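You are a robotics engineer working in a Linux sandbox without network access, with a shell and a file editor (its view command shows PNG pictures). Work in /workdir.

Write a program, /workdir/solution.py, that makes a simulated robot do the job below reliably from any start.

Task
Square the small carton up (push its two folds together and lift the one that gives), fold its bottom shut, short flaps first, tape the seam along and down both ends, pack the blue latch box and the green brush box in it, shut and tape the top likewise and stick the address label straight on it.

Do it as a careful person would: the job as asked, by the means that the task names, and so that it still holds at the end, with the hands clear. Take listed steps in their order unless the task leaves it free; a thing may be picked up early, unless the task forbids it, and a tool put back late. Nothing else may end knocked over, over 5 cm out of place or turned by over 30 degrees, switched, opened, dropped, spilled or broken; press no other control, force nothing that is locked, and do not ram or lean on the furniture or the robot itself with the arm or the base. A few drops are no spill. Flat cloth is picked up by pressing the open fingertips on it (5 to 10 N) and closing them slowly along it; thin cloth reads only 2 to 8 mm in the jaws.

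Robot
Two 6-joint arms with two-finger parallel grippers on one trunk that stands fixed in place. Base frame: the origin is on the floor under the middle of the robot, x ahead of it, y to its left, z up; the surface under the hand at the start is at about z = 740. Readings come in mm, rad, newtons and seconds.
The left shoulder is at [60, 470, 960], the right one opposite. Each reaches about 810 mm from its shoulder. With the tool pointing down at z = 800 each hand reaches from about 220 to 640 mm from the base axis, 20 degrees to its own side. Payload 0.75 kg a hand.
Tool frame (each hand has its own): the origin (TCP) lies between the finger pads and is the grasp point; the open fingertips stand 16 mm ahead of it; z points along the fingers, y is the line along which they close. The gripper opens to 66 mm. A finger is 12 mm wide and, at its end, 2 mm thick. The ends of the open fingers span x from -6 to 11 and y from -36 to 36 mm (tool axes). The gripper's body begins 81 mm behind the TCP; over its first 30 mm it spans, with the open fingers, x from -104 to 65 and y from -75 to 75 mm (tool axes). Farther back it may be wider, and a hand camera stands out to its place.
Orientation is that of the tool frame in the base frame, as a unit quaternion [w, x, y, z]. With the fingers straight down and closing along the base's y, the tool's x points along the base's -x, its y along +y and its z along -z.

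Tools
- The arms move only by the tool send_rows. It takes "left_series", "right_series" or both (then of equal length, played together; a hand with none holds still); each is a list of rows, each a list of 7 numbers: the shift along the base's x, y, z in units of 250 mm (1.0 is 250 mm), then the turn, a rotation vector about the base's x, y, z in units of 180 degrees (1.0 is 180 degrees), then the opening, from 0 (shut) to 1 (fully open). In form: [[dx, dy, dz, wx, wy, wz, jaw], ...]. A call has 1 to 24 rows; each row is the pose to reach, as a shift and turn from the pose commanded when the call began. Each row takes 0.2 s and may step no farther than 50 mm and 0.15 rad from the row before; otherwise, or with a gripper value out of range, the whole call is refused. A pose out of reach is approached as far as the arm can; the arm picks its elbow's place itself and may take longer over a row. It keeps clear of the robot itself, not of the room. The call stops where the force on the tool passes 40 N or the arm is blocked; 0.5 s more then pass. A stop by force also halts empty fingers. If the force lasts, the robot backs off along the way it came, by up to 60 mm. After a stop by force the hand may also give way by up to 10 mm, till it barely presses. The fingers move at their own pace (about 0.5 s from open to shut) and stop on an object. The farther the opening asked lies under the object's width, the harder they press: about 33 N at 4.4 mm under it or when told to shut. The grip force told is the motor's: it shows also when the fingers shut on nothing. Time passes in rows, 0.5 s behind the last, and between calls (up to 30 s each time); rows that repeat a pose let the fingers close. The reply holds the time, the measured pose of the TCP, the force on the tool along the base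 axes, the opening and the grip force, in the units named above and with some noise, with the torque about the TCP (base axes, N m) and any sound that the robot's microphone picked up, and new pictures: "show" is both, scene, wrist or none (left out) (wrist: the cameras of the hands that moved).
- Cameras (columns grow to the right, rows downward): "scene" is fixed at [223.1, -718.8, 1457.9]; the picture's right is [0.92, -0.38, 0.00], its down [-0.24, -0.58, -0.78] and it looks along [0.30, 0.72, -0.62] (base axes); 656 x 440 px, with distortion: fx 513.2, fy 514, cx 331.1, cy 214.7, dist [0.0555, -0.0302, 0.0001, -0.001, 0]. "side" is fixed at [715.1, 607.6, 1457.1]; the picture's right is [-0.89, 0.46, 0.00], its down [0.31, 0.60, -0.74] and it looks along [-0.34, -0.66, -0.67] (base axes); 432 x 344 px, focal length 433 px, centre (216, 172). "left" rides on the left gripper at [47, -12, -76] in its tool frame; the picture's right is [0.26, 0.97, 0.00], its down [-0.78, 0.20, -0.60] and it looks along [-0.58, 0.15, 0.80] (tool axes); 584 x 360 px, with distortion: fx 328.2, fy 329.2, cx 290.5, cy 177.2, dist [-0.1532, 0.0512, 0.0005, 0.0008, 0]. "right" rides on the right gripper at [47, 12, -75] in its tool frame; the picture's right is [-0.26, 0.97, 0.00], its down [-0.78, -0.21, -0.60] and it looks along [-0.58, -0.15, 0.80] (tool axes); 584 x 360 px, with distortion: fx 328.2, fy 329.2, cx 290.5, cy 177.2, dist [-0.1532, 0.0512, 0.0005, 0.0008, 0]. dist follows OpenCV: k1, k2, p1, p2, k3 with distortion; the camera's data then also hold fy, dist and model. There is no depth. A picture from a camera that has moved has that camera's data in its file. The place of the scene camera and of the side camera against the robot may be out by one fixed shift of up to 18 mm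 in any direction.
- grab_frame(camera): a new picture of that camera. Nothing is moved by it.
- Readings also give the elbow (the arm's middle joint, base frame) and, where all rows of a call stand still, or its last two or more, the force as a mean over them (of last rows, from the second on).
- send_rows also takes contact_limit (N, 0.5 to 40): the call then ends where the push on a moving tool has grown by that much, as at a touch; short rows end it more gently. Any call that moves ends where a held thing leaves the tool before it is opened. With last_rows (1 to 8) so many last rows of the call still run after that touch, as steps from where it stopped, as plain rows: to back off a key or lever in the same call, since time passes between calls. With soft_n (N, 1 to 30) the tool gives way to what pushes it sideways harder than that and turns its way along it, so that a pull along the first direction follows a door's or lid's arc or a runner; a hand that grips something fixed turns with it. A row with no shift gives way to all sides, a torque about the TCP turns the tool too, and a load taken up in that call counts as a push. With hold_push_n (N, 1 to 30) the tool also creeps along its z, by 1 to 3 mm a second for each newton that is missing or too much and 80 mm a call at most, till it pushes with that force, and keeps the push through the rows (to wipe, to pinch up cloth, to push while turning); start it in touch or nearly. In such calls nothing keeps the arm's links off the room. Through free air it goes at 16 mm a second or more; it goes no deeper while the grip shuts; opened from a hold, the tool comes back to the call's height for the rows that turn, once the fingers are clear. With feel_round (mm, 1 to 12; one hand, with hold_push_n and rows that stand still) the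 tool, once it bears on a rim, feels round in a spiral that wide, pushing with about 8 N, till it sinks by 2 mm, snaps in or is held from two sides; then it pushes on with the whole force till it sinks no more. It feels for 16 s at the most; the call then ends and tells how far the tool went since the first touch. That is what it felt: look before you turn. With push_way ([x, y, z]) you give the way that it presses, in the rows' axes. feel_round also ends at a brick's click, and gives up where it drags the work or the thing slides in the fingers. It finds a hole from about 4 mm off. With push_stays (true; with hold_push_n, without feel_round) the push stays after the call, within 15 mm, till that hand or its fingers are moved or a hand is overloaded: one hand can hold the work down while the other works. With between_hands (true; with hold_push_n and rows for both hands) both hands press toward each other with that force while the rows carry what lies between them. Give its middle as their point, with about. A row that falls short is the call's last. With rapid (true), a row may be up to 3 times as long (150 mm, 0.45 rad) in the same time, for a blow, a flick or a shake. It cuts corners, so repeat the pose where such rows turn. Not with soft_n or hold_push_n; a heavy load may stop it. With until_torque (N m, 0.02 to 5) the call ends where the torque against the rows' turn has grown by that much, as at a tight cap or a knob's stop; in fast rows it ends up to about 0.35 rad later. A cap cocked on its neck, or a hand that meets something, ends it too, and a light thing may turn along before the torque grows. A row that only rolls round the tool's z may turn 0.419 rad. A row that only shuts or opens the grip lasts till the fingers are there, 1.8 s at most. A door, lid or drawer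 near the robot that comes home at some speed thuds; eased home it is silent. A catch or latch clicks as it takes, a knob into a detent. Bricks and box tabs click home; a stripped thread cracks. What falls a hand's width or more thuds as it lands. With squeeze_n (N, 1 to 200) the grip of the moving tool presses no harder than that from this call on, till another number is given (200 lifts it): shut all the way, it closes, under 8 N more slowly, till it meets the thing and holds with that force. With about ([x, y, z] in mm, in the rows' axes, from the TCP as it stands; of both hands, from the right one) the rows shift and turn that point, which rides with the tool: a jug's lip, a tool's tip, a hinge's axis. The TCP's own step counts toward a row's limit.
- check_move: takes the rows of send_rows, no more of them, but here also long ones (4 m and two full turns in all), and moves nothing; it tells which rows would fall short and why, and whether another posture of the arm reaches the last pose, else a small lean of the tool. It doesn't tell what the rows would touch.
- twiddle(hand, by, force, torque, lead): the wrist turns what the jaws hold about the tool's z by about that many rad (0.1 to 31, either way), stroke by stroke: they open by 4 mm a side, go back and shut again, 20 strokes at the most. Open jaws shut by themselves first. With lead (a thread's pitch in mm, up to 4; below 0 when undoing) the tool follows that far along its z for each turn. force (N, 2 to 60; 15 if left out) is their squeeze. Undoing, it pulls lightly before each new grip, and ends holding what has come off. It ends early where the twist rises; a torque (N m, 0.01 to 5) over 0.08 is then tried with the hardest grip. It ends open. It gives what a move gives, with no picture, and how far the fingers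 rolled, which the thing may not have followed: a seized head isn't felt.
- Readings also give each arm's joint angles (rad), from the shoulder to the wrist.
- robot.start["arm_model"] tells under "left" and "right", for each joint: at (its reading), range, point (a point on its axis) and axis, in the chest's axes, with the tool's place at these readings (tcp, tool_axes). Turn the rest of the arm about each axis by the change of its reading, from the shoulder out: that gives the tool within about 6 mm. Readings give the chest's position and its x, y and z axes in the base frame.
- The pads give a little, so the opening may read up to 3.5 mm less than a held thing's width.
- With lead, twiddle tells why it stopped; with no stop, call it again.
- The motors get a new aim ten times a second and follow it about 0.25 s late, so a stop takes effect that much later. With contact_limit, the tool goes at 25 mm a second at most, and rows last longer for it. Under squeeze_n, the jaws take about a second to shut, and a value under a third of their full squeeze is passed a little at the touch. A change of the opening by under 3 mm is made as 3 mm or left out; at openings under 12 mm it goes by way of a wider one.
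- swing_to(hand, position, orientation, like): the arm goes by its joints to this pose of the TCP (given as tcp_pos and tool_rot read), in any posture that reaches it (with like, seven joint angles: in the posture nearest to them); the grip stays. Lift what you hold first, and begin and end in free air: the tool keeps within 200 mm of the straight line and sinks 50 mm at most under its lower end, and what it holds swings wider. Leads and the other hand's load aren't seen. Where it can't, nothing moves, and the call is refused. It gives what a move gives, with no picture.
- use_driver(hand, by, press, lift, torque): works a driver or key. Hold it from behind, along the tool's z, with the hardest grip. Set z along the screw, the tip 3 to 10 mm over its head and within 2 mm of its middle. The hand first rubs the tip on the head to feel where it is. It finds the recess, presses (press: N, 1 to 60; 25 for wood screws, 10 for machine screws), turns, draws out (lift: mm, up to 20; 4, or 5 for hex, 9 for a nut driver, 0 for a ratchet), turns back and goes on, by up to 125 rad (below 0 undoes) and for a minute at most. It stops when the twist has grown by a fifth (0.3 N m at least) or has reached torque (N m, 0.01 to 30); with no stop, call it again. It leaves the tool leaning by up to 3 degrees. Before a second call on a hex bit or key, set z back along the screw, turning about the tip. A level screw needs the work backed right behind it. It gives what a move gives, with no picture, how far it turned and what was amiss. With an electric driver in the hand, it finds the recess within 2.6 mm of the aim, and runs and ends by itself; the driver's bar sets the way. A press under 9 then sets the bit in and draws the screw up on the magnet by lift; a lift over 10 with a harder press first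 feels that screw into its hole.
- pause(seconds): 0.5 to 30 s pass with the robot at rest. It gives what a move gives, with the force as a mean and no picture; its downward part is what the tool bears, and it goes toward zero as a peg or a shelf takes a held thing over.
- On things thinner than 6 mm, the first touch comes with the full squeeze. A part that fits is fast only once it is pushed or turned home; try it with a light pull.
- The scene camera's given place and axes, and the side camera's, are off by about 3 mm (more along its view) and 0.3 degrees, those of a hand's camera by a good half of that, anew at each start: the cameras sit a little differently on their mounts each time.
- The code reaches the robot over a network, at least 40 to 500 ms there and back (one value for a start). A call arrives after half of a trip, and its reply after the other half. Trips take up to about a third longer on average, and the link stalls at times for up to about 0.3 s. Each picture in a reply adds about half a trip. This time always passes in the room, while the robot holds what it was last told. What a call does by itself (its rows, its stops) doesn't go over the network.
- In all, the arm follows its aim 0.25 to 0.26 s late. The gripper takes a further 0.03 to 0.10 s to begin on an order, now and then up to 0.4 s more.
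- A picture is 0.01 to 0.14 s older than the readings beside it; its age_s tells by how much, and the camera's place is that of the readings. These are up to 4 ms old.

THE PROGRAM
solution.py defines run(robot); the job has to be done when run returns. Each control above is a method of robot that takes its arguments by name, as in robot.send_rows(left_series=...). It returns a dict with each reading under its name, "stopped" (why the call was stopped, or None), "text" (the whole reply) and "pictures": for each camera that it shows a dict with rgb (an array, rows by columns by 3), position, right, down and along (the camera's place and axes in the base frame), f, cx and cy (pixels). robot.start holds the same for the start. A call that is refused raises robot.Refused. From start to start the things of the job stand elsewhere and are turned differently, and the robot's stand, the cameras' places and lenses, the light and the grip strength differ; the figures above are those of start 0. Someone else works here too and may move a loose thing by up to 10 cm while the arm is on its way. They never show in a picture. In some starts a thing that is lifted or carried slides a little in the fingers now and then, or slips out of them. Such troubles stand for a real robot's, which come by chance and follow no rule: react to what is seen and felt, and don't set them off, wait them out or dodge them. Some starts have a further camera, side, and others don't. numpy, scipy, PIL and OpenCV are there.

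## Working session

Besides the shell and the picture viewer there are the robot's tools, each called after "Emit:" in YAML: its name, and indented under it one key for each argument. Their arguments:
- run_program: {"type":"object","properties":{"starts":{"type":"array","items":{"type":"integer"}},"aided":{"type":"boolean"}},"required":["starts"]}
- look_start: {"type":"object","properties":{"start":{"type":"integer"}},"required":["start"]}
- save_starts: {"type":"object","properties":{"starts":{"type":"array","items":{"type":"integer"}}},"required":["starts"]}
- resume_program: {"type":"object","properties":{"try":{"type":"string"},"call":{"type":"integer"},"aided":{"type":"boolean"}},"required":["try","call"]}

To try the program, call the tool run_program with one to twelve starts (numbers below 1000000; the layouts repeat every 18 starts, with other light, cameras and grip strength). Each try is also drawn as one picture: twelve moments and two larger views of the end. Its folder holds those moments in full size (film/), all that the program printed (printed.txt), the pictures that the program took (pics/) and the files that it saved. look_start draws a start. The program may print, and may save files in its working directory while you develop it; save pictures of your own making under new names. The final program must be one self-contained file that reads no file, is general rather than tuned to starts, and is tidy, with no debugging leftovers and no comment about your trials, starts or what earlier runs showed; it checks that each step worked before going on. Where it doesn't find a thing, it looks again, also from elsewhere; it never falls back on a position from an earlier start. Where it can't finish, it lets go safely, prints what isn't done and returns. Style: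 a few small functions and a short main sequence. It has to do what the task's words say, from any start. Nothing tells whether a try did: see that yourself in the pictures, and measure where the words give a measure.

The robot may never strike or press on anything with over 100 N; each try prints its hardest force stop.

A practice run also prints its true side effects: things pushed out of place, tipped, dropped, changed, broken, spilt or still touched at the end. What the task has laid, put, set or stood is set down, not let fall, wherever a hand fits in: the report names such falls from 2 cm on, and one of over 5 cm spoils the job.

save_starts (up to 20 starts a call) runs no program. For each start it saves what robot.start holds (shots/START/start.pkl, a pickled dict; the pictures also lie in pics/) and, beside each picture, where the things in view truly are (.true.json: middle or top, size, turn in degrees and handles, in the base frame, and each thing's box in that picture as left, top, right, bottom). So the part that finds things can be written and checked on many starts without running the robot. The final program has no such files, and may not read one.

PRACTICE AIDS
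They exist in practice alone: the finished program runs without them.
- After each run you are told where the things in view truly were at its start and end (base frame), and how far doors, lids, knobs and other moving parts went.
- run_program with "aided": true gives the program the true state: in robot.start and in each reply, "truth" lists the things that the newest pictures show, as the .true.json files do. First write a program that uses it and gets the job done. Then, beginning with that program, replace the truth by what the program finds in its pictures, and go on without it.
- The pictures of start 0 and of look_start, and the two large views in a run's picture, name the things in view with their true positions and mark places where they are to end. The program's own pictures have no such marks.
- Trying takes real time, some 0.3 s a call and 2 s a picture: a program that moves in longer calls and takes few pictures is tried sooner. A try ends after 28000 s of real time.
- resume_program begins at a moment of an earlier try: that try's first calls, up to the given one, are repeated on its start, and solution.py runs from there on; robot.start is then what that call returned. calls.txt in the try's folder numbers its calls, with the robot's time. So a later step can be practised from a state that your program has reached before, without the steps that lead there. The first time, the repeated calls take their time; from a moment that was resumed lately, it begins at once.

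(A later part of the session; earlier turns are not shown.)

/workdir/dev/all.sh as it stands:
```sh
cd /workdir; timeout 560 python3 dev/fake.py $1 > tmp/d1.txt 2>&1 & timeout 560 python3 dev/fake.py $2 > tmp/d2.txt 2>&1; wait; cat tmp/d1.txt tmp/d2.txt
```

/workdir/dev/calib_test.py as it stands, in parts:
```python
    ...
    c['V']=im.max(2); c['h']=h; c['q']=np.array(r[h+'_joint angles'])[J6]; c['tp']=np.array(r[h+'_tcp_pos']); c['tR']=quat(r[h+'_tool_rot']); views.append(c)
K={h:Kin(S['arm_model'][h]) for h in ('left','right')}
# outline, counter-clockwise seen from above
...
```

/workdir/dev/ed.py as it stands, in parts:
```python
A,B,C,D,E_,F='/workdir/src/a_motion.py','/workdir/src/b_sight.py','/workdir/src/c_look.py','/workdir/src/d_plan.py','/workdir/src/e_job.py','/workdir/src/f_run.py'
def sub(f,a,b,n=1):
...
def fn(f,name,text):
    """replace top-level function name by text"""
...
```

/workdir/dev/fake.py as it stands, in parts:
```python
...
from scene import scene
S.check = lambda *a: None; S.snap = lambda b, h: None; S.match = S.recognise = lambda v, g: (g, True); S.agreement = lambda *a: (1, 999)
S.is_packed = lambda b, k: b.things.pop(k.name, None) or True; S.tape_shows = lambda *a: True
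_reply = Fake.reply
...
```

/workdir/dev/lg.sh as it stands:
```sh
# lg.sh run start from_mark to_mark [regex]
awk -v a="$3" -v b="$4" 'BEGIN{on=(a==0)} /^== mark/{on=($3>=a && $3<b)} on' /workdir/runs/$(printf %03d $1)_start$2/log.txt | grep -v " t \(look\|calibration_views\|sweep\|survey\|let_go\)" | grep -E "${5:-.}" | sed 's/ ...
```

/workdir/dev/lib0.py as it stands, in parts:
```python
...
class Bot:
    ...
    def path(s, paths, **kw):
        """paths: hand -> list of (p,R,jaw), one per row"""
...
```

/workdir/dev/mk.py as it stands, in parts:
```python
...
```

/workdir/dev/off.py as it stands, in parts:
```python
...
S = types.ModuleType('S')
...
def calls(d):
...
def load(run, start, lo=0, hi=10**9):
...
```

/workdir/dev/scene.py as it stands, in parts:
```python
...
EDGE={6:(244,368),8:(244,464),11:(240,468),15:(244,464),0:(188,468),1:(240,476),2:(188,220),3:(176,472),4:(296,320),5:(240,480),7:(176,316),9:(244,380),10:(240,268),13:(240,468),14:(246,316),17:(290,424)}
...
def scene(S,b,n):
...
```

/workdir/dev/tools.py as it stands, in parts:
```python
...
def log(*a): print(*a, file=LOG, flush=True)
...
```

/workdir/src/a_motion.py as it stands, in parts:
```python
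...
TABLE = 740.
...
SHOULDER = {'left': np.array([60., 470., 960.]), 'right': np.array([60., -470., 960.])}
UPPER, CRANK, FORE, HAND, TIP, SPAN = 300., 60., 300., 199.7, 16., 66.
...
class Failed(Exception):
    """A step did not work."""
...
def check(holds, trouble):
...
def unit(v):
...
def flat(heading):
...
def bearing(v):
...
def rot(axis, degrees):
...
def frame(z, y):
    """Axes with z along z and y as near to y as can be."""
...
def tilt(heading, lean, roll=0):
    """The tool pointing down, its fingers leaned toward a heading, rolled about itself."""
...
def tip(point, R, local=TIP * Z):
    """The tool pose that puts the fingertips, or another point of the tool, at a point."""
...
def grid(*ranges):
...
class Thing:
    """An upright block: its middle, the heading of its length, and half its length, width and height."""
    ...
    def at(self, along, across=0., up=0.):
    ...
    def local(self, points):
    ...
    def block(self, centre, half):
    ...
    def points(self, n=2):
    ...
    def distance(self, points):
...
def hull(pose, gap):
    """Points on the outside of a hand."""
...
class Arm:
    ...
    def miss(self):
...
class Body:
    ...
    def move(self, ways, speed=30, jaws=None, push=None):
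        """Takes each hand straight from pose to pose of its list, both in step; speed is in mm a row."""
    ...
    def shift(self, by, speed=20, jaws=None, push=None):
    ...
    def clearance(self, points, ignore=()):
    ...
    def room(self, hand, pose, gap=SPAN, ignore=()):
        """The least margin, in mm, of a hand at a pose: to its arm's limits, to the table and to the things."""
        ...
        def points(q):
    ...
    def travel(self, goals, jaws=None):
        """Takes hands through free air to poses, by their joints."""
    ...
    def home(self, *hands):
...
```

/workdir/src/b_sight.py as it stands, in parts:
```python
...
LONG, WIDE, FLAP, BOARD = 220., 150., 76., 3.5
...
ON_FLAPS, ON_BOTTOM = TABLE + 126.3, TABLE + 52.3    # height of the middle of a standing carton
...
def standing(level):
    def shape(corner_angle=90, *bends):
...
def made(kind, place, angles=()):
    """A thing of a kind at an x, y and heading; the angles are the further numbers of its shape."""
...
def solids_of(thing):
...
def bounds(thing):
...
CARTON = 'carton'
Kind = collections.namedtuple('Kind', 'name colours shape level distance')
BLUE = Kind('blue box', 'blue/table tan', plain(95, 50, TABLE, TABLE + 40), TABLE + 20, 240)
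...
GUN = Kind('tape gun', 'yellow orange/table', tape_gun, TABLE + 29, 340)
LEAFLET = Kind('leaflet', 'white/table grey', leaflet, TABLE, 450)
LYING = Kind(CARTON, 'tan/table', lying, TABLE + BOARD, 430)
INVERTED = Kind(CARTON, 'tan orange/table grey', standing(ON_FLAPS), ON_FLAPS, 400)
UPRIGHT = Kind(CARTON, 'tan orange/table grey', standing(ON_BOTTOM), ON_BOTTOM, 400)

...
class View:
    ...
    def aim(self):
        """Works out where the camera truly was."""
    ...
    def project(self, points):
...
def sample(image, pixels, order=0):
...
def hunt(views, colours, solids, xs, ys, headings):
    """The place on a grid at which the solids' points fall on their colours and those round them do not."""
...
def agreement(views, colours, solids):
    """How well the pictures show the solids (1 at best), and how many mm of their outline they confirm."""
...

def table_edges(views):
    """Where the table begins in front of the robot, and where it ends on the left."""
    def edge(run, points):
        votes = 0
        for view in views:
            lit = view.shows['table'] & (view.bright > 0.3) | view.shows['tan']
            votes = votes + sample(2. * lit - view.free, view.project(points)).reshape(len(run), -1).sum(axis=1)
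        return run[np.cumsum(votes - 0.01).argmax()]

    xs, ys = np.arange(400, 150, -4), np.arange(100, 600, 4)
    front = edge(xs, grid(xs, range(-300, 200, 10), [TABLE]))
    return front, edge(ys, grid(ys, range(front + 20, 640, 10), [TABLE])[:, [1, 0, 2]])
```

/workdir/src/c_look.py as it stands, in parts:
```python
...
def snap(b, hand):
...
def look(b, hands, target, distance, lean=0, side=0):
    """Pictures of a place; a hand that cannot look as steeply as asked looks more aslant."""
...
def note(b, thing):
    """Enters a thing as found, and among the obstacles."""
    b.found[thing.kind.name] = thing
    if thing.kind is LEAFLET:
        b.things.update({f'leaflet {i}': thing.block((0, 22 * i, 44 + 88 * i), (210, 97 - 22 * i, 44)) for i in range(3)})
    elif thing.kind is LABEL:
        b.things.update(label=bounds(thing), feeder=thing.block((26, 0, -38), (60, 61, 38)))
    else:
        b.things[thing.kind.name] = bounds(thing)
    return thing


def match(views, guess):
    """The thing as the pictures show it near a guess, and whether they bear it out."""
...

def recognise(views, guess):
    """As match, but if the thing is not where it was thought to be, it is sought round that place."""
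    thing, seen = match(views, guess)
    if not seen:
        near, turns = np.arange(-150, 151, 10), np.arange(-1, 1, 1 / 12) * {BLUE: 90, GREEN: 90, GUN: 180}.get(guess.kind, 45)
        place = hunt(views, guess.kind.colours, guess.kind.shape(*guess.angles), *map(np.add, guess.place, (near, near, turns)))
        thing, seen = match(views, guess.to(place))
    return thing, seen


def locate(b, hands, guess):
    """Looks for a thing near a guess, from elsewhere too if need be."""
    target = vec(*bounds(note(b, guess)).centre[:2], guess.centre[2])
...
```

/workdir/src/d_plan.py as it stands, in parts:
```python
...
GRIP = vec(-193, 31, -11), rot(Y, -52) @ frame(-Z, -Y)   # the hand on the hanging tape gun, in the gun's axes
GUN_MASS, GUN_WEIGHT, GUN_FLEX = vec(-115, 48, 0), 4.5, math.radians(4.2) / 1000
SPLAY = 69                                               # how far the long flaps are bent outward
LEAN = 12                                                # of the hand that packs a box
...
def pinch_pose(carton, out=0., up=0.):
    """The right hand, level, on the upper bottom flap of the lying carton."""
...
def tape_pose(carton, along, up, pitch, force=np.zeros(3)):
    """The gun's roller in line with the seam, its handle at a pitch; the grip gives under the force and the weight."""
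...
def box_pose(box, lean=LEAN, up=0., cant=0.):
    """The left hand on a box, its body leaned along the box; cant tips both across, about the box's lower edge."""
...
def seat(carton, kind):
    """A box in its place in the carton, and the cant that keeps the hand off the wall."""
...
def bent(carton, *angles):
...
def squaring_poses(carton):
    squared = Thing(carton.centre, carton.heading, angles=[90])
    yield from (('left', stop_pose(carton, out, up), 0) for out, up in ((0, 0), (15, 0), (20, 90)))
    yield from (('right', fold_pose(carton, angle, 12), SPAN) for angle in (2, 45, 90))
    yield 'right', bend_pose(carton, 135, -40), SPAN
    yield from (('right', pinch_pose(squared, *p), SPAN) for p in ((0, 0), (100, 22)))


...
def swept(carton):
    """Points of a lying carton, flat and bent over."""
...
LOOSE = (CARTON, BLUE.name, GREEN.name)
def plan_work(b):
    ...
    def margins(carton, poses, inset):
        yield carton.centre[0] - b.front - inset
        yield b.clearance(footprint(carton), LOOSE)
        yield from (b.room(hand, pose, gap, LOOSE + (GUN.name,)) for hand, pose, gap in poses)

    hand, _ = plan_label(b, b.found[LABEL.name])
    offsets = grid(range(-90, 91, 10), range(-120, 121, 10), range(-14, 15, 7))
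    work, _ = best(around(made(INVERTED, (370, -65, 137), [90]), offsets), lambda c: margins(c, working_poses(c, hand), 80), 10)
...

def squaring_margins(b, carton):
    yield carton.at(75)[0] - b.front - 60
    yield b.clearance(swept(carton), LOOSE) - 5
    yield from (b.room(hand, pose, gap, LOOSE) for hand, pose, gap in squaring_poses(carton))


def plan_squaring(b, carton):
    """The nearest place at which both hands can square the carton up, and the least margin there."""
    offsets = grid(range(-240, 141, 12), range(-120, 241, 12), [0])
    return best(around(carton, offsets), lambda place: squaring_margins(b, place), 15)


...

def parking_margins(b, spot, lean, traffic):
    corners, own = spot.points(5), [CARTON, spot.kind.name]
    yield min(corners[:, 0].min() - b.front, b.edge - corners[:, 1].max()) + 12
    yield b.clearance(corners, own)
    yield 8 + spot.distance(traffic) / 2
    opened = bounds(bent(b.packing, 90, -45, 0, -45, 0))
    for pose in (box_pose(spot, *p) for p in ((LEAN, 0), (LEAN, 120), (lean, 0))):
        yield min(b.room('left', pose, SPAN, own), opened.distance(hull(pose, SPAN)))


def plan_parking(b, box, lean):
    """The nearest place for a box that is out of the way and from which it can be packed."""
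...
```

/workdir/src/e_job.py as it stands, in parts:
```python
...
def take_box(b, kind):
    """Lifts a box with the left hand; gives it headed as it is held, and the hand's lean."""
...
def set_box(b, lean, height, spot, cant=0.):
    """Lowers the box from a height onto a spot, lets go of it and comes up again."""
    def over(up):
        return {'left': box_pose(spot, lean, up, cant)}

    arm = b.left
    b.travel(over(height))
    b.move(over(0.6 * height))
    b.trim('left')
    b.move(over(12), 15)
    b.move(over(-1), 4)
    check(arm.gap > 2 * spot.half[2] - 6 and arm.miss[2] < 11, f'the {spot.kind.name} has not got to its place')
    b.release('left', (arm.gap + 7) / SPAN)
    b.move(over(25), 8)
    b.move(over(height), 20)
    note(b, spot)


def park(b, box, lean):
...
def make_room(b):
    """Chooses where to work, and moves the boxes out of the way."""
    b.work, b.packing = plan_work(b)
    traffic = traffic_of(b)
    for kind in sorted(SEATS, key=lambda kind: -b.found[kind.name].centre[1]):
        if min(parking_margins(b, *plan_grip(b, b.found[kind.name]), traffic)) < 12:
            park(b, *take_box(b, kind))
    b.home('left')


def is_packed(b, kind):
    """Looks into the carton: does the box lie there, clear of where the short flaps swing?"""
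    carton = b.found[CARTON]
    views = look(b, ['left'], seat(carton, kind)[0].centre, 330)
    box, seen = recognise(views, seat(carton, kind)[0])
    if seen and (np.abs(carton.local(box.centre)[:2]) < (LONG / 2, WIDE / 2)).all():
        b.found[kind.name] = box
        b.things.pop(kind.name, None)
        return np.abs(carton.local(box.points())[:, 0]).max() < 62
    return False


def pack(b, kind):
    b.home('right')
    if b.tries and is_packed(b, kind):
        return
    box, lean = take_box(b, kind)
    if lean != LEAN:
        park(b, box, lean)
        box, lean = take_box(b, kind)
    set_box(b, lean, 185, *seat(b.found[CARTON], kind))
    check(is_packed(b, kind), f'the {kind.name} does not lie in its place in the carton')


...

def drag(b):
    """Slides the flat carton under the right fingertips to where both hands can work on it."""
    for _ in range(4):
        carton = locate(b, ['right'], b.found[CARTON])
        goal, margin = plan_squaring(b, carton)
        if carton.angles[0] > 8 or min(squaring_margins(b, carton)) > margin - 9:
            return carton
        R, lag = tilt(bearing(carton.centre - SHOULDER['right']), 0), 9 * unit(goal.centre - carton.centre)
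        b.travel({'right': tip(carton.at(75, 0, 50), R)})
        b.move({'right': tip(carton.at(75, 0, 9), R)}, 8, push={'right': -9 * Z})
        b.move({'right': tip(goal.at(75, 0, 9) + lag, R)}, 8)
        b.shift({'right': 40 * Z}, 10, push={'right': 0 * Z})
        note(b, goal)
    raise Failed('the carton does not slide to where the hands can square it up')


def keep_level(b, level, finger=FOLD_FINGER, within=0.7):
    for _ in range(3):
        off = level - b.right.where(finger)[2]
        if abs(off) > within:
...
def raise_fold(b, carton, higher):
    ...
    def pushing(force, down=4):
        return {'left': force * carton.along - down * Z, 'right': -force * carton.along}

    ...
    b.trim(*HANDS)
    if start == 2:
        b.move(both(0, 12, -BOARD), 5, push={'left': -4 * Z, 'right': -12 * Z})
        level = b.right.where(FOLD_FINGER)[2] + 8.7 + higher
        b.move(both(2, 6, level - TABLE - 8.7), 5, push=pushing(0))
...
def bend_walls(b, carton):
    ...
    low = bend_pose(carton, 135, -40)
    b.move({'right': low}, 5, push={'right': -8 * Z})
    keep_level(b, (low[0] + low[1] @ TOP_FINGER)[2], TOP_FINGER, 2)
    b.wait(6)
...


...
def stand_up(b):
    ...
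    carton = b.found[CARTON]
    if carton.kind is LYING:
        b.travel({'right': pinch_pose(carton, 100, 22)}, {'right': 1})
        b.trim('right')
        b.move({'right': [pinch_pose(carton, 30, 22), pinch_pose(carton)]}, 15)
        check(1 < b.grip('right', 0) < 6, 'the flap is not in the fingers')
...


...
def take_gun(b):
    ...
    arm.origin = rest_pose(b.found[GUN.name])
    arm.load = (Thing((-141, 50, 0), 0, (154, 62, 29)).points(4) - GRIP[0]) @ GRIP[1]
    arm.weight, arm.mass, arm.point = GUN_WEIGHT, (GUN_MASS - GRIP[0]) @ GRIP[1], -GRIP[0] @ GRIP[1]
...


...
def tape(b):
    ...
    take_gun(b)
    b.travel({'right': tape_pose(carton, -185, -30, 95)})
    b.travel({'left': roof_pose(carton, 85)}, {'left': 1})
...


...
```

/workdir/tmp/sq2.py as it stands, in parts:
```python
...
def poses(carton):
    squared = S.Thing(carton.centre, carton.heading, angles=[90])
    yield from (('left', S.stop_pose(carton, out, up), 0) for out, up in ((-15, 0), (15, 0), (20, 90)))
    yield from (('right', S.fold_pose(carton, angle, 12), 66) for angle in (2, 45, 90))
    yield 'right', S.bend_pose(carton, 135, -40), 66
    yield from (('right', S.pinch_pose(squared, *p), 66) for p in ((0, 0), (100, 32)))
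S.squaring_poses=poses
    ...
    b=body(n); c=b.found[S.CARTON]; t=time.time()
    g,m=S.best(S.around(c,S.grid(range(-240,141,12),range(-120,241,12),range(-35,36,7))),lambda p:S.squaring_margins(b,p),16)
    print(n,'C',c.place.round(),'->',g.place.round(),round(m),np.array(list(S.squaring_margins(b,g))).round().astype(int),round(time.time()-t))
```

```bash
cd /workdir; for s in 30 32; do echo == $s; W=170 bash dev/lg.sh 53 $s 6 7 | grep -E "FAILED|take_gun:1419|STOP" | cut -c1-90; done; python3 dev/gl.py 53 30 245 300 | grep -v " tape"| head -30; python3 dev/gl.py 53 32 248 290 | grep -v " tape" | head -22
```

```text
== 30
#245 637s g take_gun:1419 R(361 -586 929) e(-1 1 -2) F(2 -1 -5) g22 w88 b[95 94 ? 49] c(37
FAILED tape the bottom : the tape is not cut
#345 900s g take_gun:1419 R(379 -584 930) e(-1 0 -1) F(1 -1 -4) g22 w88 b[? 93 54 ?] c(320
FAILED tape the bottom : the tape does not run along the seam and down both ends
#440 1189s g take_gun:1419 R(384 -584 931) e(0 0 0) F(3 -1 -4) g22 w87 b[? 93 90 ?] c(321 
FAILED tape the bottom : the tape is not cut
== 32
#248 700s g take_gun:1419 R(486 -583 931) e(0 -4 0) F(3 -1 -6) g22 w88 b[98 97 ? ?] c(368 
FAILED tape the bottom : the tape does not stick
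#322 909s g take_gun:1419 R(498 -578 932) e(-2 -2 1) F(-2 0 -7) g22 w87 b[? 97 ? ?] c(358 
#245 take_g19 (-437 -250 -103) p56 err[  4 -11   8] rot[3 0 1] tcp[-206   29  -14] g22 
#254 start_64 (-149 19 -64) p109 err[ -4 -30   8] rot[0 3 1] tcp[-202   35    7] g22 
#255 start_66 (-127 16 -73) p107 err[ -1 -31  12] rot[0 4 7] tcp[-204   35    7] g23 
#257 start_69 (-126 17 -22) p107 err[  0 -30  11] rot[0 4 7] tcp[-203   36    6] g23 
#258 start_72 (-154 17 -21) p107 err[  2 -29  13] rot[-2  4  3] tcp[-204   35    7] g22 
#259 start_64 (-151 21 -68) p107 err[ -3 -34  10] rot[1 4 2] tcp[-204   35    7] g22 
#260 start_66 (-126 13 -71) p108 err[-10 -31   8] rot[-1  4  8] tcp[-205   35    7] g23 
#262 start_69 (-128 11 -26) p107 err[ -5 -26  11] rot[-5  3  8] tcp[-205   35    6] g24 rip
#263 start_74 (-126 12 -8) p96 err[ 13 -27  18] rot[-4  3  8] tcp[-205   35    6] g23 rip
#264 start_74 (-127 9 -4) p90 err[ 11 -23  15] rot[-6  3  8] tcp[-205   34    5] g23 
#265 start_75 (-127 4 -23) p88 err[ 11 -26  14] rot[-5  3  8] tcp[-204   34    5] g23 rip
#266 start_76 (-129 -12 -29) p83 err[ 9 -9 13] rot[-12  -1  11] tcp[-205   32    4] g26 
#273 draw_t81 (-119 5 -23) p76 err[ -3 -33  17] rot[-3  6  8] tcp[-209   33    1] g24 
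#274 draw_t82 (-33 -18 4) p42 err[35 -4 -1] rot[-11   0   9] tcp[-212   31   -4] g25 rip
#275 draw_t83 (0 -16 9) p28 err[29 -5 -4] rot[-9  0  6] tcp[-213   31   -5] g24 snap
#276 draw_t85 (7 -17 9) p28 err[28 -5 -2] rot[-7  0  6] tcp[-214   31   -5] g23 
#277 draw_t85 (16 -17 8) p30 err[28 -6  0] rot[-7  1  5] tcp[-215   31   -5] g23 
#278 draw_t85 (20 -18 9) p29 err[28 -4  0] rot[-6  0  5] tcp[-215   30   -5] g23 
#279 draw_t85 (24 -19 9) p29 err[27 -3  0] rot[-7  0  5] tcp[-214   31   -5] g23 
#280 draw_t85 (30 -18 8) p29 err[23 -5  5] rot[-6  0  4] tcp[-215   31   -6] g23 
#281 draw_t85 (35 -17 9) p28 err[24 -4  2] rot[-6  0  5] tcp[-214   31   -6] g23 
#282 draw_t85 (45 -19 8) p30 err[27 -4  1] rot[-5  0  4] tcp[-215   31   -6] g23 
#283 draw_t88 (41 -5 9) p28 err[ 25 -18   4] rot[-1  4  3] tcp[-216   31   -7] g22 
#284 draw_t88 (38 -5 8) p27 err[ 19 -18  10] rot[-1  3  2] tcp[-215   31   -7] g22 
#285 draw_t88 (35 -2 8) p25 err[ 19 -19  11] rot[-1  4  3] tcp[-215   32   -7] g22 
#286 draw_t88 (32 -2 10) p24 err[ 22 -17   7] rot[-1  3  4] tcp[-216   32   -7] g22 
#287 draw_t88 (31 0 10) p24 err[ 21 -19   8] rot[-1  4  5] tcp[-216   32   -6] g22 
#288 draw_t88 (28 2 10) p22 err[ 23 -19   5] rot[-1  4  6] tcp[-216   32   -6] g23 
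#289 draw_t88 (28 2 10) p22 err[ 23 -19   4] rot[-1  3  6] tcp[-215   32   -6] g23 
#290 draw_t90 (18 7 9) p19 err[ 28 -22  -5] rot[0 4 5] tcp[-216   32   -6] g23 
#248 take_g19 (-515 -139 -84) p61 err[  6  -5 -10] rot[ 0 -4  0] tcp[-192   36  -10] g22 
#259 start_64 (-152 -19 -56) p109 err[ 0 15 -2] rot[-1 -3  0] tcp[-192   33  -15] g22 
#260 start_65 (-153 -17 -55) p109 err[-1 16 -2] rot[ 0 -4  0] tcp[-193   33  -15] g22 
#261 start_65 (-152 -16 -53) p109 err[-2 15 -4] rot[ 0 -4  0] tcp[-192   32  -14] g22 
#262 start_65 (-151 -14 -52) p110 err[ 0 17 -2] rot[-1 -4  0] tcp[-193   33  -15] g22 
#263 start_66 (-125 -13 -59) p108 err[ 7 14  4] rot[ 0 -3  7] tcp[-194   33  -14] g23 
#265 start_69 (-125 -22 -12) p108 err[16 22  8] rot[-4 -5  7] tcp[-194   33  -15] g24 
#266 start_72 (-158 -21 -12) p107 err[ 7 19  4] rot[-4 -4  3] tcp[-195   33  -15] g22 
#267 start_64 (-158 -18 -61) p107 err[ 5 19  4] rot[-3 -4  2] tcp[-196   33  -15] g22 
#268 start_65 (-160 -15 -59) p107 err[ 7 17  5] rot[-2 -4  3] tcp[-196   32  -15] g22 
#269 start_66 (-126 -33 -59) p107 err[19 32 10] rot[-10  -7   9] tcp[-196   34  -16] g25 
#271 start_69 (-128 -34 -14) p107 err[25 33 13] rot[-10  -8  10] tcp[-196   34  -15] g25 
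#272 start_72 (-170 -24 -20) p104 err[18 25 11] rot[-7 -5  6] tcp[-197   34  -16] g23 
#273 start_64 (-168 -22 -65) p104 err[17 25 11] rot[-7 -5  6] tcp[-198   33  -16] g23 
#274 start_66 (-129 -48 -61) p106 err[33 47 17] rot[-15 -11  13] tcp[-200   34  -17] g27 
#276 start_69 (-129 -52 -13) p106 err[37 50 18] rot[-17 -13  13] tcp[-199   34  -16] g27 
#277 start_72 (-171 -45 -17) p104 err[20 45 11] rot[ -9 -10   5] tcp[-201   33  -18] g23 
#284 put_ba26 (-181 -31 20) p104 err[17 34 13] rot[-10  -7   5] tcp[-202   34  -18] g23 
#285 put_ba27 (-182 -19 23) p138 err[-23  29  -4] rot[-9 -7  5] tcp[-201   32  -16] g22 
#286 put_ba27 (-347 6 -14) p130 err[-27  -9 -19] rot[-9 -7  5] tcp[-199   34  -14] g22 
#287 put_ba27 (-518 -107 -87) p66 err[ -6 -28 -15] rot[-5 -6  5] tcp[-201   35  -13] g22 
#288 put_ba28 (-549 -92 -153) p21 err[ 24 -40 -99] rot[ -5 -31  -3] tcp[-201   35  -11] g22 
```

```bash
cd /workdir; python3 - <<'E'
import sys; sys.path.insert(0,'/workdir/dev')
from off import *
for d in sorted(glob.glob('/workdir/runs/0[345]*')):
    try: C=calls(d)
    except Exception: continue
    o=[]
    for i,c in enumerate(C):
        r=c[2]
        if 'right_finger_gap' in r: g=r['right_finger_gap']
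        if r.get('pictures') and 18<g<26: o.append((i,list(r['pictures'])))
    if o: print(d[-12:],[x for x in o if x[1]!=['scene']][:6])
E
ls runs/030*/pics | head -40 | tr '\n' ' '
```

```text
/030_start13 [(13, ['side']), (29, ['side'])]
/031_start13 [(6, ['side']), (9, ['side']), (12, ['side']), (15, ['side'])]
/032_start13 [(7, ['side']), (16, ['side']), (26, ['side'])]
/033_start13 [(10, ['side']), (18, ['side']), (28, ['side'])]
/034_start13 []
/035_start13 [(16, ['side'])]
/036_start13 [(0, ['side'])]
/046_start13 []
/048_start17 []
s/048_start8 []
/049_start13 []
/053_start30 []
/053_start32 []
118_side.json 118_side.png 119_scene.json 119_scene.png 132_scene.json 132_scene.png 133_side.json 133_side.png 145_scene.json 145_scene.png 147_scene.json 147_scene.png 150_scene.json 150_scene.png 151_side.json 151_side.png 
```

```bash
cd /workdir; cat > tmp/t11.py <<'E'
import sys; sys.path.insert(0,'/workdir/dev')
from off import *
import scene
def edges(views):
    def edge(run, points):
        steps = 0
        for view in views:
            pixels = view.project(points)
            shade = S.sample(np.log(view.rgb[..., 1]), pixels).reshape(len(run), -1)
            free = S.sample(np.uint8(view.free), pixels).reshape(len(run), -1) > 0
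            table = S.sample(np.uint8(view.shows['table'] & (view.bright > 0.5)), pixels).reshape(len(run), -1) > 0
            sharp = np.abs(shade[:-2] - shade[2:]) > 0.15
            steps = steps + (sharp & table[:-2] & free[2:]).sum(axis=1)
            seen = locals().get('seen', 0) + (free[:-2] & free[2:]).sum(axis=1)
        score = steps / (seen + 20)
        o=np.argsort(-score); print('   ',[(int(run[i+1]),round(float(score[i]),2)) for i in o[:1]], [(int(run[i+1]),round(float(score[i]),2)) for i in o if abs(i-o[0])>4][:1],end='')
        return run[1 + score.argmax()]
    xs, ys = np.arange(400, 150, -4), np.arange(100, 600, 4)
    front = edge(xs, S.grid(xs, range(-300, 200, 10), [S.TABLE]))
    return front, edge(ys, S.grid(ys, range(front + 20, 640, 10), [S.TABLE])[:, [1, 0, 2]])
for run,start in eval(sys.argv[1]):
    arms,views,T=load(run,start,0,58)
    cal=pickle.load(open('/workdir/runs/%03d_start%d/mark_1.pkl'%(run,start),'rb'))
    for h in S.HANDS: arms[h].offset,arms[h].askew=cal['arms'][h]['offset'],cal['arms'][h]['askew']
    for v in views: v.aim()
    print(start,end=' '); r=edges(views); print(' ->',*r,'old',*S.table_edges(views),scene.EDGE.get(start%18))
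E
python3 tmp/t11.py "[(53,s) for s in (19,20,21,22,24,25,27,28)]" > tmp/o1 & python3 tmp/t11.py "[(53,s) for s in (30,32,33,34)]+[(51,s) for s in (0,5,8,13,17)]" > tmp/o2; wait; cat tmp/o1 tmp/o2
```

```text
19     [(248, 0.59)] [(396, 0.04)]    [(472, 0.46)] [(184, 0.13)] -> 248 472 old 244 472 (240, 476)
20     [(188, 0.5)] [(236, 0.12)]    [(220, 0.72)] [(108, 0.05)] -> 188 220 old 188 220 (188, 220)
21     [(184, 0.74)] [(204, 0.09)]    [(468, 0.44)] [(184, 0.21)] -> 184 468 old 172 468 (176, 472)
22     [(296, 0.66)] [(160, 0.06)]    [(320, 0.74)] [(204, 0.07)] -> 296 320 old 296 324 (296, 320)
24     [(248, 0.57)] [(336, 0.1)]    [(364, 0.69)] [(124, 0.08)] -> 248 364 old 244 368 (244, 368)
25     [(188, 0.84)] [(360, 0.08)]    [(312, 0.66)] [(132, 0.1)] -> 188 312 old 176 316 (176, 316)
27     [(248, 0.55)] [(164, 0.12)]    [(372, 0.62)] [(500, 0.07)] -> 248 372 old 244 372 (244, 380)
28     [(240, 0.81)] [(156, 0.25)]    [(264, 0.64)] [(340, 0.2)] -> 240 264 old 152 596 (240, 268)
30     [(192, 0.63)] [(216, 0.13)]    [(360, 0.42)] [(160, 0.21)] -> 192 360 old 188 388 None
32     [(248, 0.69)] [(348, 0.09)]    [(316, 0.65)] [(124, 0.09)] -> 248 316 old 248 320 (246, 316)
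33     [(252, 0.72)] [(316, 0.15)]    [(464, 0.31)] [(148, 0.25)] -> 252 460 old 248 464 (244, 464)
34     [(244, 0.25)] [(316, 0.03)]    [(364, 0.55)] [(192, 0.1)] -> 244 364 old 232 368 None
0     [(196, 0.11)] [(228, 0.02)]    [(468, 0.39)] [(140, 0.1)] -> 196 468 old 172 472 (188, 468)
5     [(240, 0.82)] [(396, 0.05)]    [(464, 0.3)] [(152, 0.13)] -> 240 464 old 240 468 (240, 480)
8     [(244, 0.7)] [(156, 0.07)]    [(464, 0.36)] [(248, 0.12)] -> 244 464 old 244 464 (244, 464)
13     [(244, 0.71)] [(308, 0.07)]    [(460, 0.5)] [(152, 0.11)] -> 244 460 old 240 460 (240, 468)
17     [(296, 0.47)] [(364, 0.03)]    [(416, 0.65)] [(108, 0.05)] -> 296 416 old 292 420 (290, 424)
```

```bash
cd /workdir; python3 - <<'E'
import sys; sys.path.insert(0,'/workdir/dev')
from ed import *
fn(B,'table_edges','''
def table_edges(views):
    """Where the table begins in front of the robot, and where it ends on the left: a sharp step with no table beyond."""
    def edge(run, points):
        votes, voters = 0, 20
        for view in views:
            images = np.log(view.rgb[..., 1]), 1. * view.free, 1. * (view.shows['table'] & (view.bright > 0.5))
            shade, free, table = (sample(image, view.project(points)).reshape(len(run), -1) for image in images)
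            step = np.abs(shade[:-4] - shade[2:-2]) > 0.15
            votes = votes + (step * table[:-4] * free[2:-2] - 0.25 * table[4:]).sum(axis=1)
            voters = voters + free[2:-2].sum(axis=1)
        return run[1 + (votes / voters).argmax()]

    xs, ys = np.arange(400, 150, -4), np.arange(100, 600, 4)
    front = edge(xs, grid(xs, range(-300, 200, 10), [TABLE]))
    return front, edge(ys, grid(ys, range(front + 20, 640, 10), [TABLE])[:, [1, 0, 2]])
''')
E
sed -i 's/r=edges(views); print(.*/print(*S.table_edges(views),end="; ")/' tmp/t11.py
python3 tmp/t11.py "[(53,s) for s in (19,20,21,22,24,25,27,28)]" > tmp/o1 & python3 tmp/t11.py "[(53,s) for s in (30,32,33,34)]+[(51,s) for s in (0,5,8,13,17)]" > tmp/o2; wait; cat tmp/o1 tmp/o2
sed -i 's/^EDGE=.*/EDGE={0:(192,468),1:(248,472),2:(188,220),3:(184,468),4:(296,320),5:(240,464),6:(248,364),7:(188,312),8:(244,464),9:(248,372),10:(240,264),11:(240,468),12:(192,360),13:(244,460),14:(248,316),15:(252,460),16:(244,364),17:(296,416)}/' dev/scene.py
```

```text
19 248 472; 20 188 220; 21 180 468; 22 296 320; 24 248 364; 25 188 312; 27 248 372; 28 240 264; 30 192 360; 32 248 316; 33 252 464; 34 244 364; 0 196 468; 5 240 464; 8 244 464; 13 244 460; 17 296 416; 
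```

```bash
cd /workdir; python3 - <<'E'
import sys; sys.path.insert(0,'/workdir/dev')
from ed import *
sub(B,"Kind = collections.namedtuple('Kind', 'name colours shape level distance')",
"""FLAP_STATES = [(90, long, right, long, left) for long, right, left in
               ((0, 0, 0), (-40, 0, 0), (-40, 92, 0), (-40, 0, 92), (-40, 92, 92), (52, 92, 92), (90, 90, 90))]
Kind = collections.namedtuple('Kind', 'name colours shape level distance states', defaults=[()])""")
sub(B,"lying, TABLE + BOARD, 430)","lying, TABLE + BOARD, 430, [(2,), (30,), (60,), (90,), (120,)])")
sub(B,"standing(ON_FLAPS), ON_FLAPS, 400)","standing(ON_FLAPS), ON_FLAPS, 400, FLAP_STATES)")
sub(B,"standing(ON_BOTTOM), ON_BOTTOM, 400)","standing(ON_BOTTOM), ON_BOTTOM, 400, FLAP_STATES)")
fn(C,'recognise','''
def recognise(views, guess):
    """As match, but a thing that is not as it was thought to be is sought round that place, in all its states."""
    kind, (thing, seen) = guess.kind, match(views, guess)
    if seen:
        return thing, seen
    near, turns = np.arange(-150, 151, 10), np.arange(-1, 1, 1 / 12) * (45 if kind.name == CARTON else 180 if kind is GUN else 90)
    ranges = list(map(np.add, guess.place, (near, near, turns)))
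    finds = [match(views, made(kind, hunt(views, kind.colours, kind.shape(*angles), *ranges), angles))
             for angles in kind.states or [guess.angles]]
    return max(finds, key=lambda find: find[1] * agreement(views, kind.colours, solids_of(find[0]))[1])
''')
sub(D,"for out, up in ((0, 0), (15, 0), (20, 90)))","for out, up in ((-15, 0), (15, 0), (20, 90)))")
sub(D,"for p in ((0, 0), (100, 22)))","for p in ((0, 0), (100, 32)))")
fn(D,'squaring_margins','''
def squaring_margins(b, carton):
    yield carton.at(75)[0] - b.front - 60
    yield from (b.room(hand, pose, gap, LOOSE) for hand, pose, gap in squaring_poses(carton))
    yield b.clearance(swept(carton), LOOSE) - 5
''')
sub(D,"offsets = grid(range(-240, 141, 12), range(-120, 241, 12), [0])","offsets = grid(range(-240, 141, 12), range(-120, 241, 12), range(-35, 36, 7))")
sub(D,"squaring_margins(b, place), 15)","squaring_margins(b, place), 16)")
fn(D,'parking_margins','''
def parking_margins(b, spot, lean, traffic):
    """What is there now counts for more than what may pass later."""
    corners, own = spot.points(5), [CARTON, spot.kind.name]
    yield min(corners[:, 0].min() - b.front, b.edge - corners[:, 1].max()) + 12
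    yield 4 * (b.clearance(corners, own) - 8)
    yield 8 + spot.distance(traffic) / 2
    opened = bounds(bent(b.packing, 90, -45, 0, -45, 0))
    for pose in (box_pose(spot, *p) for p in ((LEAN, 0), (LEAN, 120), (lean, 0))):
        yield min(4 * (b.room('left', pose, SPAN, own) - 8), opened.distance(hull(pose, SPAN)))
''')
sub(E_,"arm.miss[2] < 11, f'the {spot.kind.name} has","arm.miss[2] < 20, f'the {spot.kind.name} has")
fn(E_,'is_packed','''
def is_packed(b, kind):
    """Looks into the carton: does the box lie there, clear of where the short flaps swing?"""
    carton, colour = b.found[CARTON], kind.colours.split('/')[0]
    inside = kind._replace(colours=colour + ' table white/tan orange', shape=lambda: kind.shape() + 2 * BOARD * Z)
    spot = seat(carton, kind)[0]
    views = look(b, ['left'], spot.centre, 330)
    box, seen = recognise(views, made(inside, spot.place))
    if seen and agreement(views, colour + '/blue green' * 0 + '/tan', solids_of(box))[0] > 0.6:
        along, across, _ = np.abs(carton.local(box.points())).max(axis=0)
        return along < 62 and across < WIDE / 2 + 6
    return False
'''.replace("'/blue green' * 0 + ",""))
sub(E_,"""    if b.tries and is_packed(b, kind):
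        return
    box, lean = take_box(b, kind)
    if lean != LEAN:
        park(b, box, lean)
        box, lean = take_box(b, kind)
    set_box(b, lean, 185, *seat(b.found[CARTON], kind))
    check(is_packed(b, kind), f'the {kind.name} does not lie in its place in the carton')
""","""    if not (b.tries and is_packed(b, kind)):
        box, lean = take_box(b, kind)
        if lean != LEAN:
            park(b, box, lean)
            box, lean = take_box(b, kind)
        set_box(b, lean, 185, *seat(b.found[CARTON], kind))
        check(is_packed(b, kind), f'the {kind.name} does not lie in its place in the carton')
    b.things.pop(kind.name, None)
""")
fn(E_,'drag','''
def drag(b):
    """Slides and turns the flat carton under the right fingertips to where both hands can work on it."""
    for enough in (12, 10, 8, 6, 3, 0):
        carton = locate(b, ['right'], b.found[CARTON])
        margin = min(squaring_margins(b, carton))
        if carton.angles[0] > 8 or margin > enough:
            return carton
        goal, reachable = plan_squaring(b, carton)
        if margin > reachable - 16 + enough:
            return carton
        R, lag = tilt(bearing(carton.centre - SHOULDER['right']), 0), 9 * unit(goal.at(75) - carton.at(75, 0, 0.1))
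        b.travel({'right': tip(carton.at(75, 0, 50), R)})
        b.move({'right': tip(carton.at(75, 0, 9), R)}, 8, push={'right': -9 * Z})
        b.move({'right': tip(goal.at(75, 0, 9) + lag * (1, 1, 0), rot(Z, goal.heading - carton.heading) @ R)}, 8)
        b.shift({'right': 40 * Z}, 10, push={'right': 0 * Z})
        note(b, goal)
    raise Failed('the carton does not slide to where the hands can square it up')
''')
sub(E_,"'right': -12 * Z})\n        level","'right': -8 * Z})\n        level")
sub(E_,"""    if carton.kind is LYING:
        b.travel({'right': pinch_pose(carton, 100, 22)}, {'right': 1})""","""    if carton.kind is LYING:
        b.home('left')
        b.travel({'right': pinch_pose(carton, 100, 32)}, {'right': 1})""")
E
grep -h -A1 "bend_walls:1279" runs/053_*/log.txt | grep SEE | cut -c1-100; python3 dev/mk.py 15 3; sed -i 's/S.is_packed = lambda b, k: .*True; S.tape/S.is_packed = lambda b, k: True; S.tape/' dev/fake.py; time bash dev/all.sh 0,1,2,3,4,5,6,7,8 9,10,11,12,13,14,15,16,17
```

```text
0 1163 s, 411 calls W [ 370. -115.  137.] P [350. -35.] 3:stand_up1313:rplinth=8 6:put_back1441:rreach=3 8:turn_over1581:r tape gun=4 14:peel_label1612:l feeder=2
1 1150 s, 409 calls W [ 370. -115.  137.] P [330. -35.] 2:raise_fold1260:ltable=0 2:raise_fold1262:ltable=1 6:take_gun1421:rq6=1 6:take_gun1422:rq6=1 6:take_gun1424:rq6=1 6:take_gun1425:rq6=1 6:take_gun1426:rq6=1 6:take_gun1432:rq6=1 6:take_gun1433:rq6=1 6:tape1550:rq6=2 6:put_back1441:rreach=3 6:put_back1441:rq6=2 6:put_back1442:rq6=1 6:put_back1444:rq6=1 6:put_back1445:rq6=1 6:put_back1447:rq6=1 6:is_taped1539:rq6=1 11:set_box1168:lreach=4 13:take_gun1421:rq6=1 13:take_gun1422:rq6=1 13:take_gun1424:rq6=1 13:take_gun1425:rq6=1 13:take_gun1426:rq6=1 13:take_gun1432:rq6=1 13:take_gun1433:rq6=1 13:tape1550:rq6=2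 13:put_back1441:rq6=2 13:put_back1442:rq6=1 13:put_back1444:rq6=1 13:put_back1445:rq6=1 13:put_back1447:rq6=1 13:is_taped1539:rq6=1 14:peel_label1612:l feeder=0
2 1161 s, 404 calls W [ 320. -115.  144.] P [320. -55.] 3:stand_up1313:rplinth=6 6:put_back1441:rreach=4 8:turn_over1586:lq4=1 8:turn_over1586:lq6=1 10:set_box1168:lreach=2 13:hold_down1471:lplinth=2 14:peel_label1612:r feeder=8 14:stick_label1650:lreach=4 14:stick_label1651:lreach=4
3 1120 s, 396 calls W [ 370. -125.  137.] P [340. -45.] 6:tape1550:r leaflet 1=25 6:tape1550:r leaflet 2=19 6:start_tape1478:r leaflet 1=15 6:start_tape1478:r leaflet 2=22 6:start_tape1479:r leaflet 1=12 6:start_tape1479:r leaflet 2=9 6:start_tape1480:r leaflet 1=1 6:start_tape1480:r leaflet 2=10 13:tape1550:r leaflet 1=19 13:tape1550:r leaflet 2=9 13:tape1550:r leaflet 0=25 13:start_tape1478:r leaflet 0=17 13:start_tape1478:r leaflet 1=22 13:start_tape1478:r leaflet 2=14 13:start_tape1479:r leaflet 0=8 13:start_tape1479:r leaflet 1=16 13:start_tape1479:r leaflet 2=12 13:start_tape1480:r leaflet 1=6 13:start_tape1480:r leaflet 2=20 13:start_tape1483:r leaflet 2=11 13:start_tape1488:r leaflet 2=6 13:put_back1441:r leaflet 2=3
4 1144 s, 403 calls W [ 390. -115.  137.] P [390.  -5.] 2:raise_fold1260:l feeder=3 2:raise_fold1260:ltable=1 2:raise_fold1262:ltable=1 14:peel_label1612:l feeder=4
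5 1105 s, 390 calls W [ 370. -115.  137.] P [350. -35.] 14:peel_label1612:l feeder=3
6 1166 s, 412 calls W [ 370. -115.  137.] P [350. -35.] 14:peel_label1612:l feeder=4
7 1147 s, 405 calls W [ 330. -145.  144.] P [310. -75.] 2:raise_fold1260:l feeder=6 2:raise_fold1262:l feeder=7 2:raise_fold1264:l feeder=5 3:stand_up1313:rplinth=13 3:stand_up1314:rplinth=4 3:stand_up1318:rplinth=1 5:fold_short_flaps1389:lreach=4 5:fold_long_flaps1396:lreach=4 8:turn_over1586:lq4=1 8:turn_over1586:lq6=1 10:set_box1168:lreach=4 10:set_box1176:lreach=2 11:take_box1151:lreach=3 14:peel_label1612:l feeder=2 14:stick_label1644:lplinth=2
8 1150 s, 398 calls W [ 370. -115.  137.] P [350. -35.] 6:tape1550:rreach=4 8:turn_over1581:r tape gun=4 13:tape1550:rreach=4 14:peel_label1612:l feeder=5
9 1155 s, 407 calls W [ 370. -115.  137.] P [350. -35.] 6:take_gun1421:rq6=1 6:take_gun1422:rq6=1 6:take_gun1432:rq6=0 6:tape1550:rq6=1 6:put_back1441:rreach=3 6:put_back1441:rq6=1 13:take_gun1421:rq6=1 13:take_gun1422:rq6=1 13:take_gun1432:rq6=0 13:tape1550:rq6=1 13:put_back1441:rq6=1 14:peel_label1612:l feeder=5
10 1198 s, 414 calls W [ 370. -115.  137.] P [330. -25.] 2:raise_fold1260:ltable=1 2:raise_fold1262:ltable=1 6:take_gun1421:rreach=0 6:tape1550:rreach=4 6:put_back1441:rreach=4 13:take_gun1421:rreach=4 13:tape1550:rreach=4 13:put_back1441:rreach=4 14:peel_label1612:l feeder=4
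11 1131 s, 400 calls W [ 370. -115.  137.] P [350. -35.] 6:put_back1441:rreach=3 14:peel_label1612:l feeder=3
12 1168 s, 412 calls W [ 370. -115.  137.] P [330. -25.] 3:stand_up1313:rplinth=9 14:peel_label1612:l feeder=6
13 1134 s, 397 calls W [ 370. -115.  137.] P [340. -35.] 2:raise_fold1260:l feeder=2 6:put_back1441:rreach=3 14:peel_label1612:l feeder=2
14 1155 s, 407 calls W [ 370. -115.  137.] P [350. -35.] 6:put_back1441:rreach=3 14:peel_label1612:l feeder=6
15 1119 s, 395 calls W [ 370. -115.  137.] P [350. -35.] 2:raise_fold1260:l green box=1 2:raise_fold1260:l feeder=2 6:put_back1441:rreach=3 14:peel_label1612:l feeder=2
16 1114 s, 392 calls W [ 370. -115.  137.] P [350. -35.] 3:stand_up1313:rplinth=8 6:put_back1441:rreach=3 14:peel_label1612:l feeder=4
17 1108 s, 389 calls W [ 390. -115.  137.] P [390. -15.] 6:put_back1441:rreach=2 14:peel_label1612:l feeder=6
real	3m40.175s
user	6m17.006s
sys	0m1.190s
```

```bash
cd /workdir; python3 - <<'E'
import sys,pickle; sys.path.insert(0,'/workdir/dev')
from ed import *
st=pickle.load(open('/workdir/shots/0/start.pkl','rb')); m=st['arm_model']['right']; print([j['range'] for j in m['joints']] if 'joints' in m else m)
fn(D,'pinch_pose','''
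def pinch_pose(carton, out=0., pitch=0.):
    """The right hand on the upper bottom flap of the lying carton; pitched, it keeps its body off the plinth."""
    c, s, _ = flat(carton.angles[0])
    return carton.at(WIDE * c, 58 + out, WIDE * s + BOARD / 2 + pitch), rot(-carton.along, pitch) @ frame(-carton.across, -Z)
''')
sub(D,"for p in ((0, 0), (100, 32)))","for p in ((0, 0), (100, 12)))")
sub(E_,"pinch_pose(carton, 100, 32)","pinch_pose(carton, 100, 12)")
sub(E_,"pinch_pose(carton, 30, 22)","pinch_pose(carton, 8, 12)")
sub(D,"SPLAY = 69 ","""GUN_HULL = np.array([(*(centre + radius * flat(a)[:2]), side) for side in (-29, 29) for a in range(0, 360, 45)
                     for centre, radius in (((-104, 59), 57), ((-5, 5), 22), ((-283, 33), 14))])
SPLAY = 69 """)
sub(E_,"(Thing((-141, 50, 0), 0, (154, 62, 29)).points(4) - GRIP[0]) @ GRIP[1]","(GUN_HULL - GRIP[0]) @ GRIP[1]")
sub(D,"""        yield from (b.room(hand, pose, gap, LOOSE + (GUN.name,)) for hand, pose, gap in poses)
""","""        yield from (b.room(hand, pose, gap, LOOSE + (GUN.name,)) for hand, pose, gap in poses)
        p, R = tape_pose(carton, -165, -60, 110)
        yield b.clearance(p + (GUN_HULL - GRIP[0]) @ GRIP[1] @ R.T, LOOSE + (GUN.name,))
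""")
sub(E_,"tape_pose(carton, -185, -30, 95)","tape_pose(carton, -165, -10, 100)")
E
cat > dev/x_gun.py <<'E'
_take_gun, _hold_down, _start_tape = take_gun, hold_down, start_tape
def take_gun(b):
    _take_gun(b); snap(b, 'right')
def hold_down(b, pose, jaw):
    if jaw: snap(b, 'left'); snap(b, 'right')
    _hold_down(b, pose, jaw)
def start_tape(b, carton):
    _start_tape(b, carton); snap(b, 'right')
E
X=dev/x_gun.py python3 dev/mk.py 15 3; time bash dev/all.sh 0,3 7,2
```

```text
{'at': [1.08629, 0.48904, 0.0, 0.94841, 0.0, 1.71985, 1.08455], 'range': [[-3.05433, 3.05433], [-1.81514, 1.22173], [0.0, 0.0], [0.03491, 3.10669], [-3.05433, 3.05433], [-1.8326, 2.19911], [-3.05433, 3.05433]], 'point': [[60.0, -470.0, -48.1], [60.0, -470.0, 0.0], [60.0, -470.0, 0.0], [150.1, -298.8, 236.9], [242.4, -123.3, 263.4], [288.6, -35.6, 276.7], [287.8, -37.1, 172.0]], 'axis': [[0.0, 0.0, 1.0], [-0.8849, 0.4657, 0.0], [0.0, 0.0, 0.0], [-0.8849, 0.4657, 0.0], [0.4616, 0.8771, 0.1329], [-0.8849, 0.4657, 0.0], [-0.0073, -0.014, -0.9999]], 'slides': [False, False, False, False, False, False, False], 'tcp': [287.2, -38.4, 77.0], 'tool_axes': [[-1.0, -0.001, 0.0066], [-0.0011, 0.9999, -0.014], [-0.0066, -0.014, -0.9999]]}
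0 1159 s, 409 calls W [ 370. -115.  137.] P [350. -35.] 6:put_back1445:rreach=2 8:turn_over1585:r tape gun=4 14:peel_label1616:l feeder=2
3 1114 s, 394 calls W [ 360. -135.  137.] P [330. -35.] 6:tape1554:r leaflet 2=8 6:start_tape1482:r leaflet 2=13 6:start_tape1482:r leaflet 1=4 6:start_tape1483:r leaflet 1=9 6:start_tape1483:r leaflet 2=13 6:start_tape1484:r leaflet 2=3 13:tape1554:r leaflet 2=14 13:tape1554:r leaflet 1=8 13:start_tape1482:r leaflet 1=13 13:start_tape1482:r leaflet 2=7 13:start_tape1483:r leaflet 1=13 13:start_tape1484:r leaflet 1=4 13:put_back1445:r leaflet 2=3
7 1152 s, 405 calls W [ 330. -145.  144.] P [310. -75.] 2:raise_fold1264:l feeder=6 2:raise_fold1266:l feeder=7 2:raise_fold1268:l feeder=5 3:stand_up1317:rplinth=4 3:stand_up1318:rplinth=4 3:stand_up1322:rplinth=1 5:fold_short_flaps1393:lreach=4 5:fold_long_flaps1400:lreach=4 8:turn_over1590:lq4=1 8:turn_over1590:lq6=1 10:set_box1172:lreach=4 10:set_box1180:lreach=2 11:take_box1155:lreach=3 14:peel_label1616:l feeder=2 14:stick_label1648:lplinth=2
2 1161 s, 404 calls W [ 320. -115.  144.] P [320. -55.] 3:stand_up1317:rplinth=2 6:put_back1445:rreach=4 8:turn_over1590:lq4=1 8:turn_over1590:lq6=1 10:set_box1172:lreach=2 13:hold_down1475:lplinth=2 14:peel_label1616:r feeder=8 14:stick_label1654:lreach=4 14:stick_label1655:lreach=4
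real	1m30.600s
user	2m17.628s
sys	0m0.445s
```

```bash
cd /workdir; python3 - <<'E'
import sys,pickle; sys.path.insert(0,'/workdir/dev')
from ed import *
sub(C,"thing.block((0, 22 * i, 44","thing.block((0, -22 * i, 44")
E
X=dev/x_gun.py python3 dev/mk.py 15 3; bash dev/all.sh 3 12
```

```text
3 1123 s, 397 calls W [ 370. -115.  137.] P [340. -45.] 6:put_back1445:rreach=2
12 1166 s, 412 calls W [ 370. -115.  137.] P [330. -25.] 14:peel_label1616:l feeder=6
```

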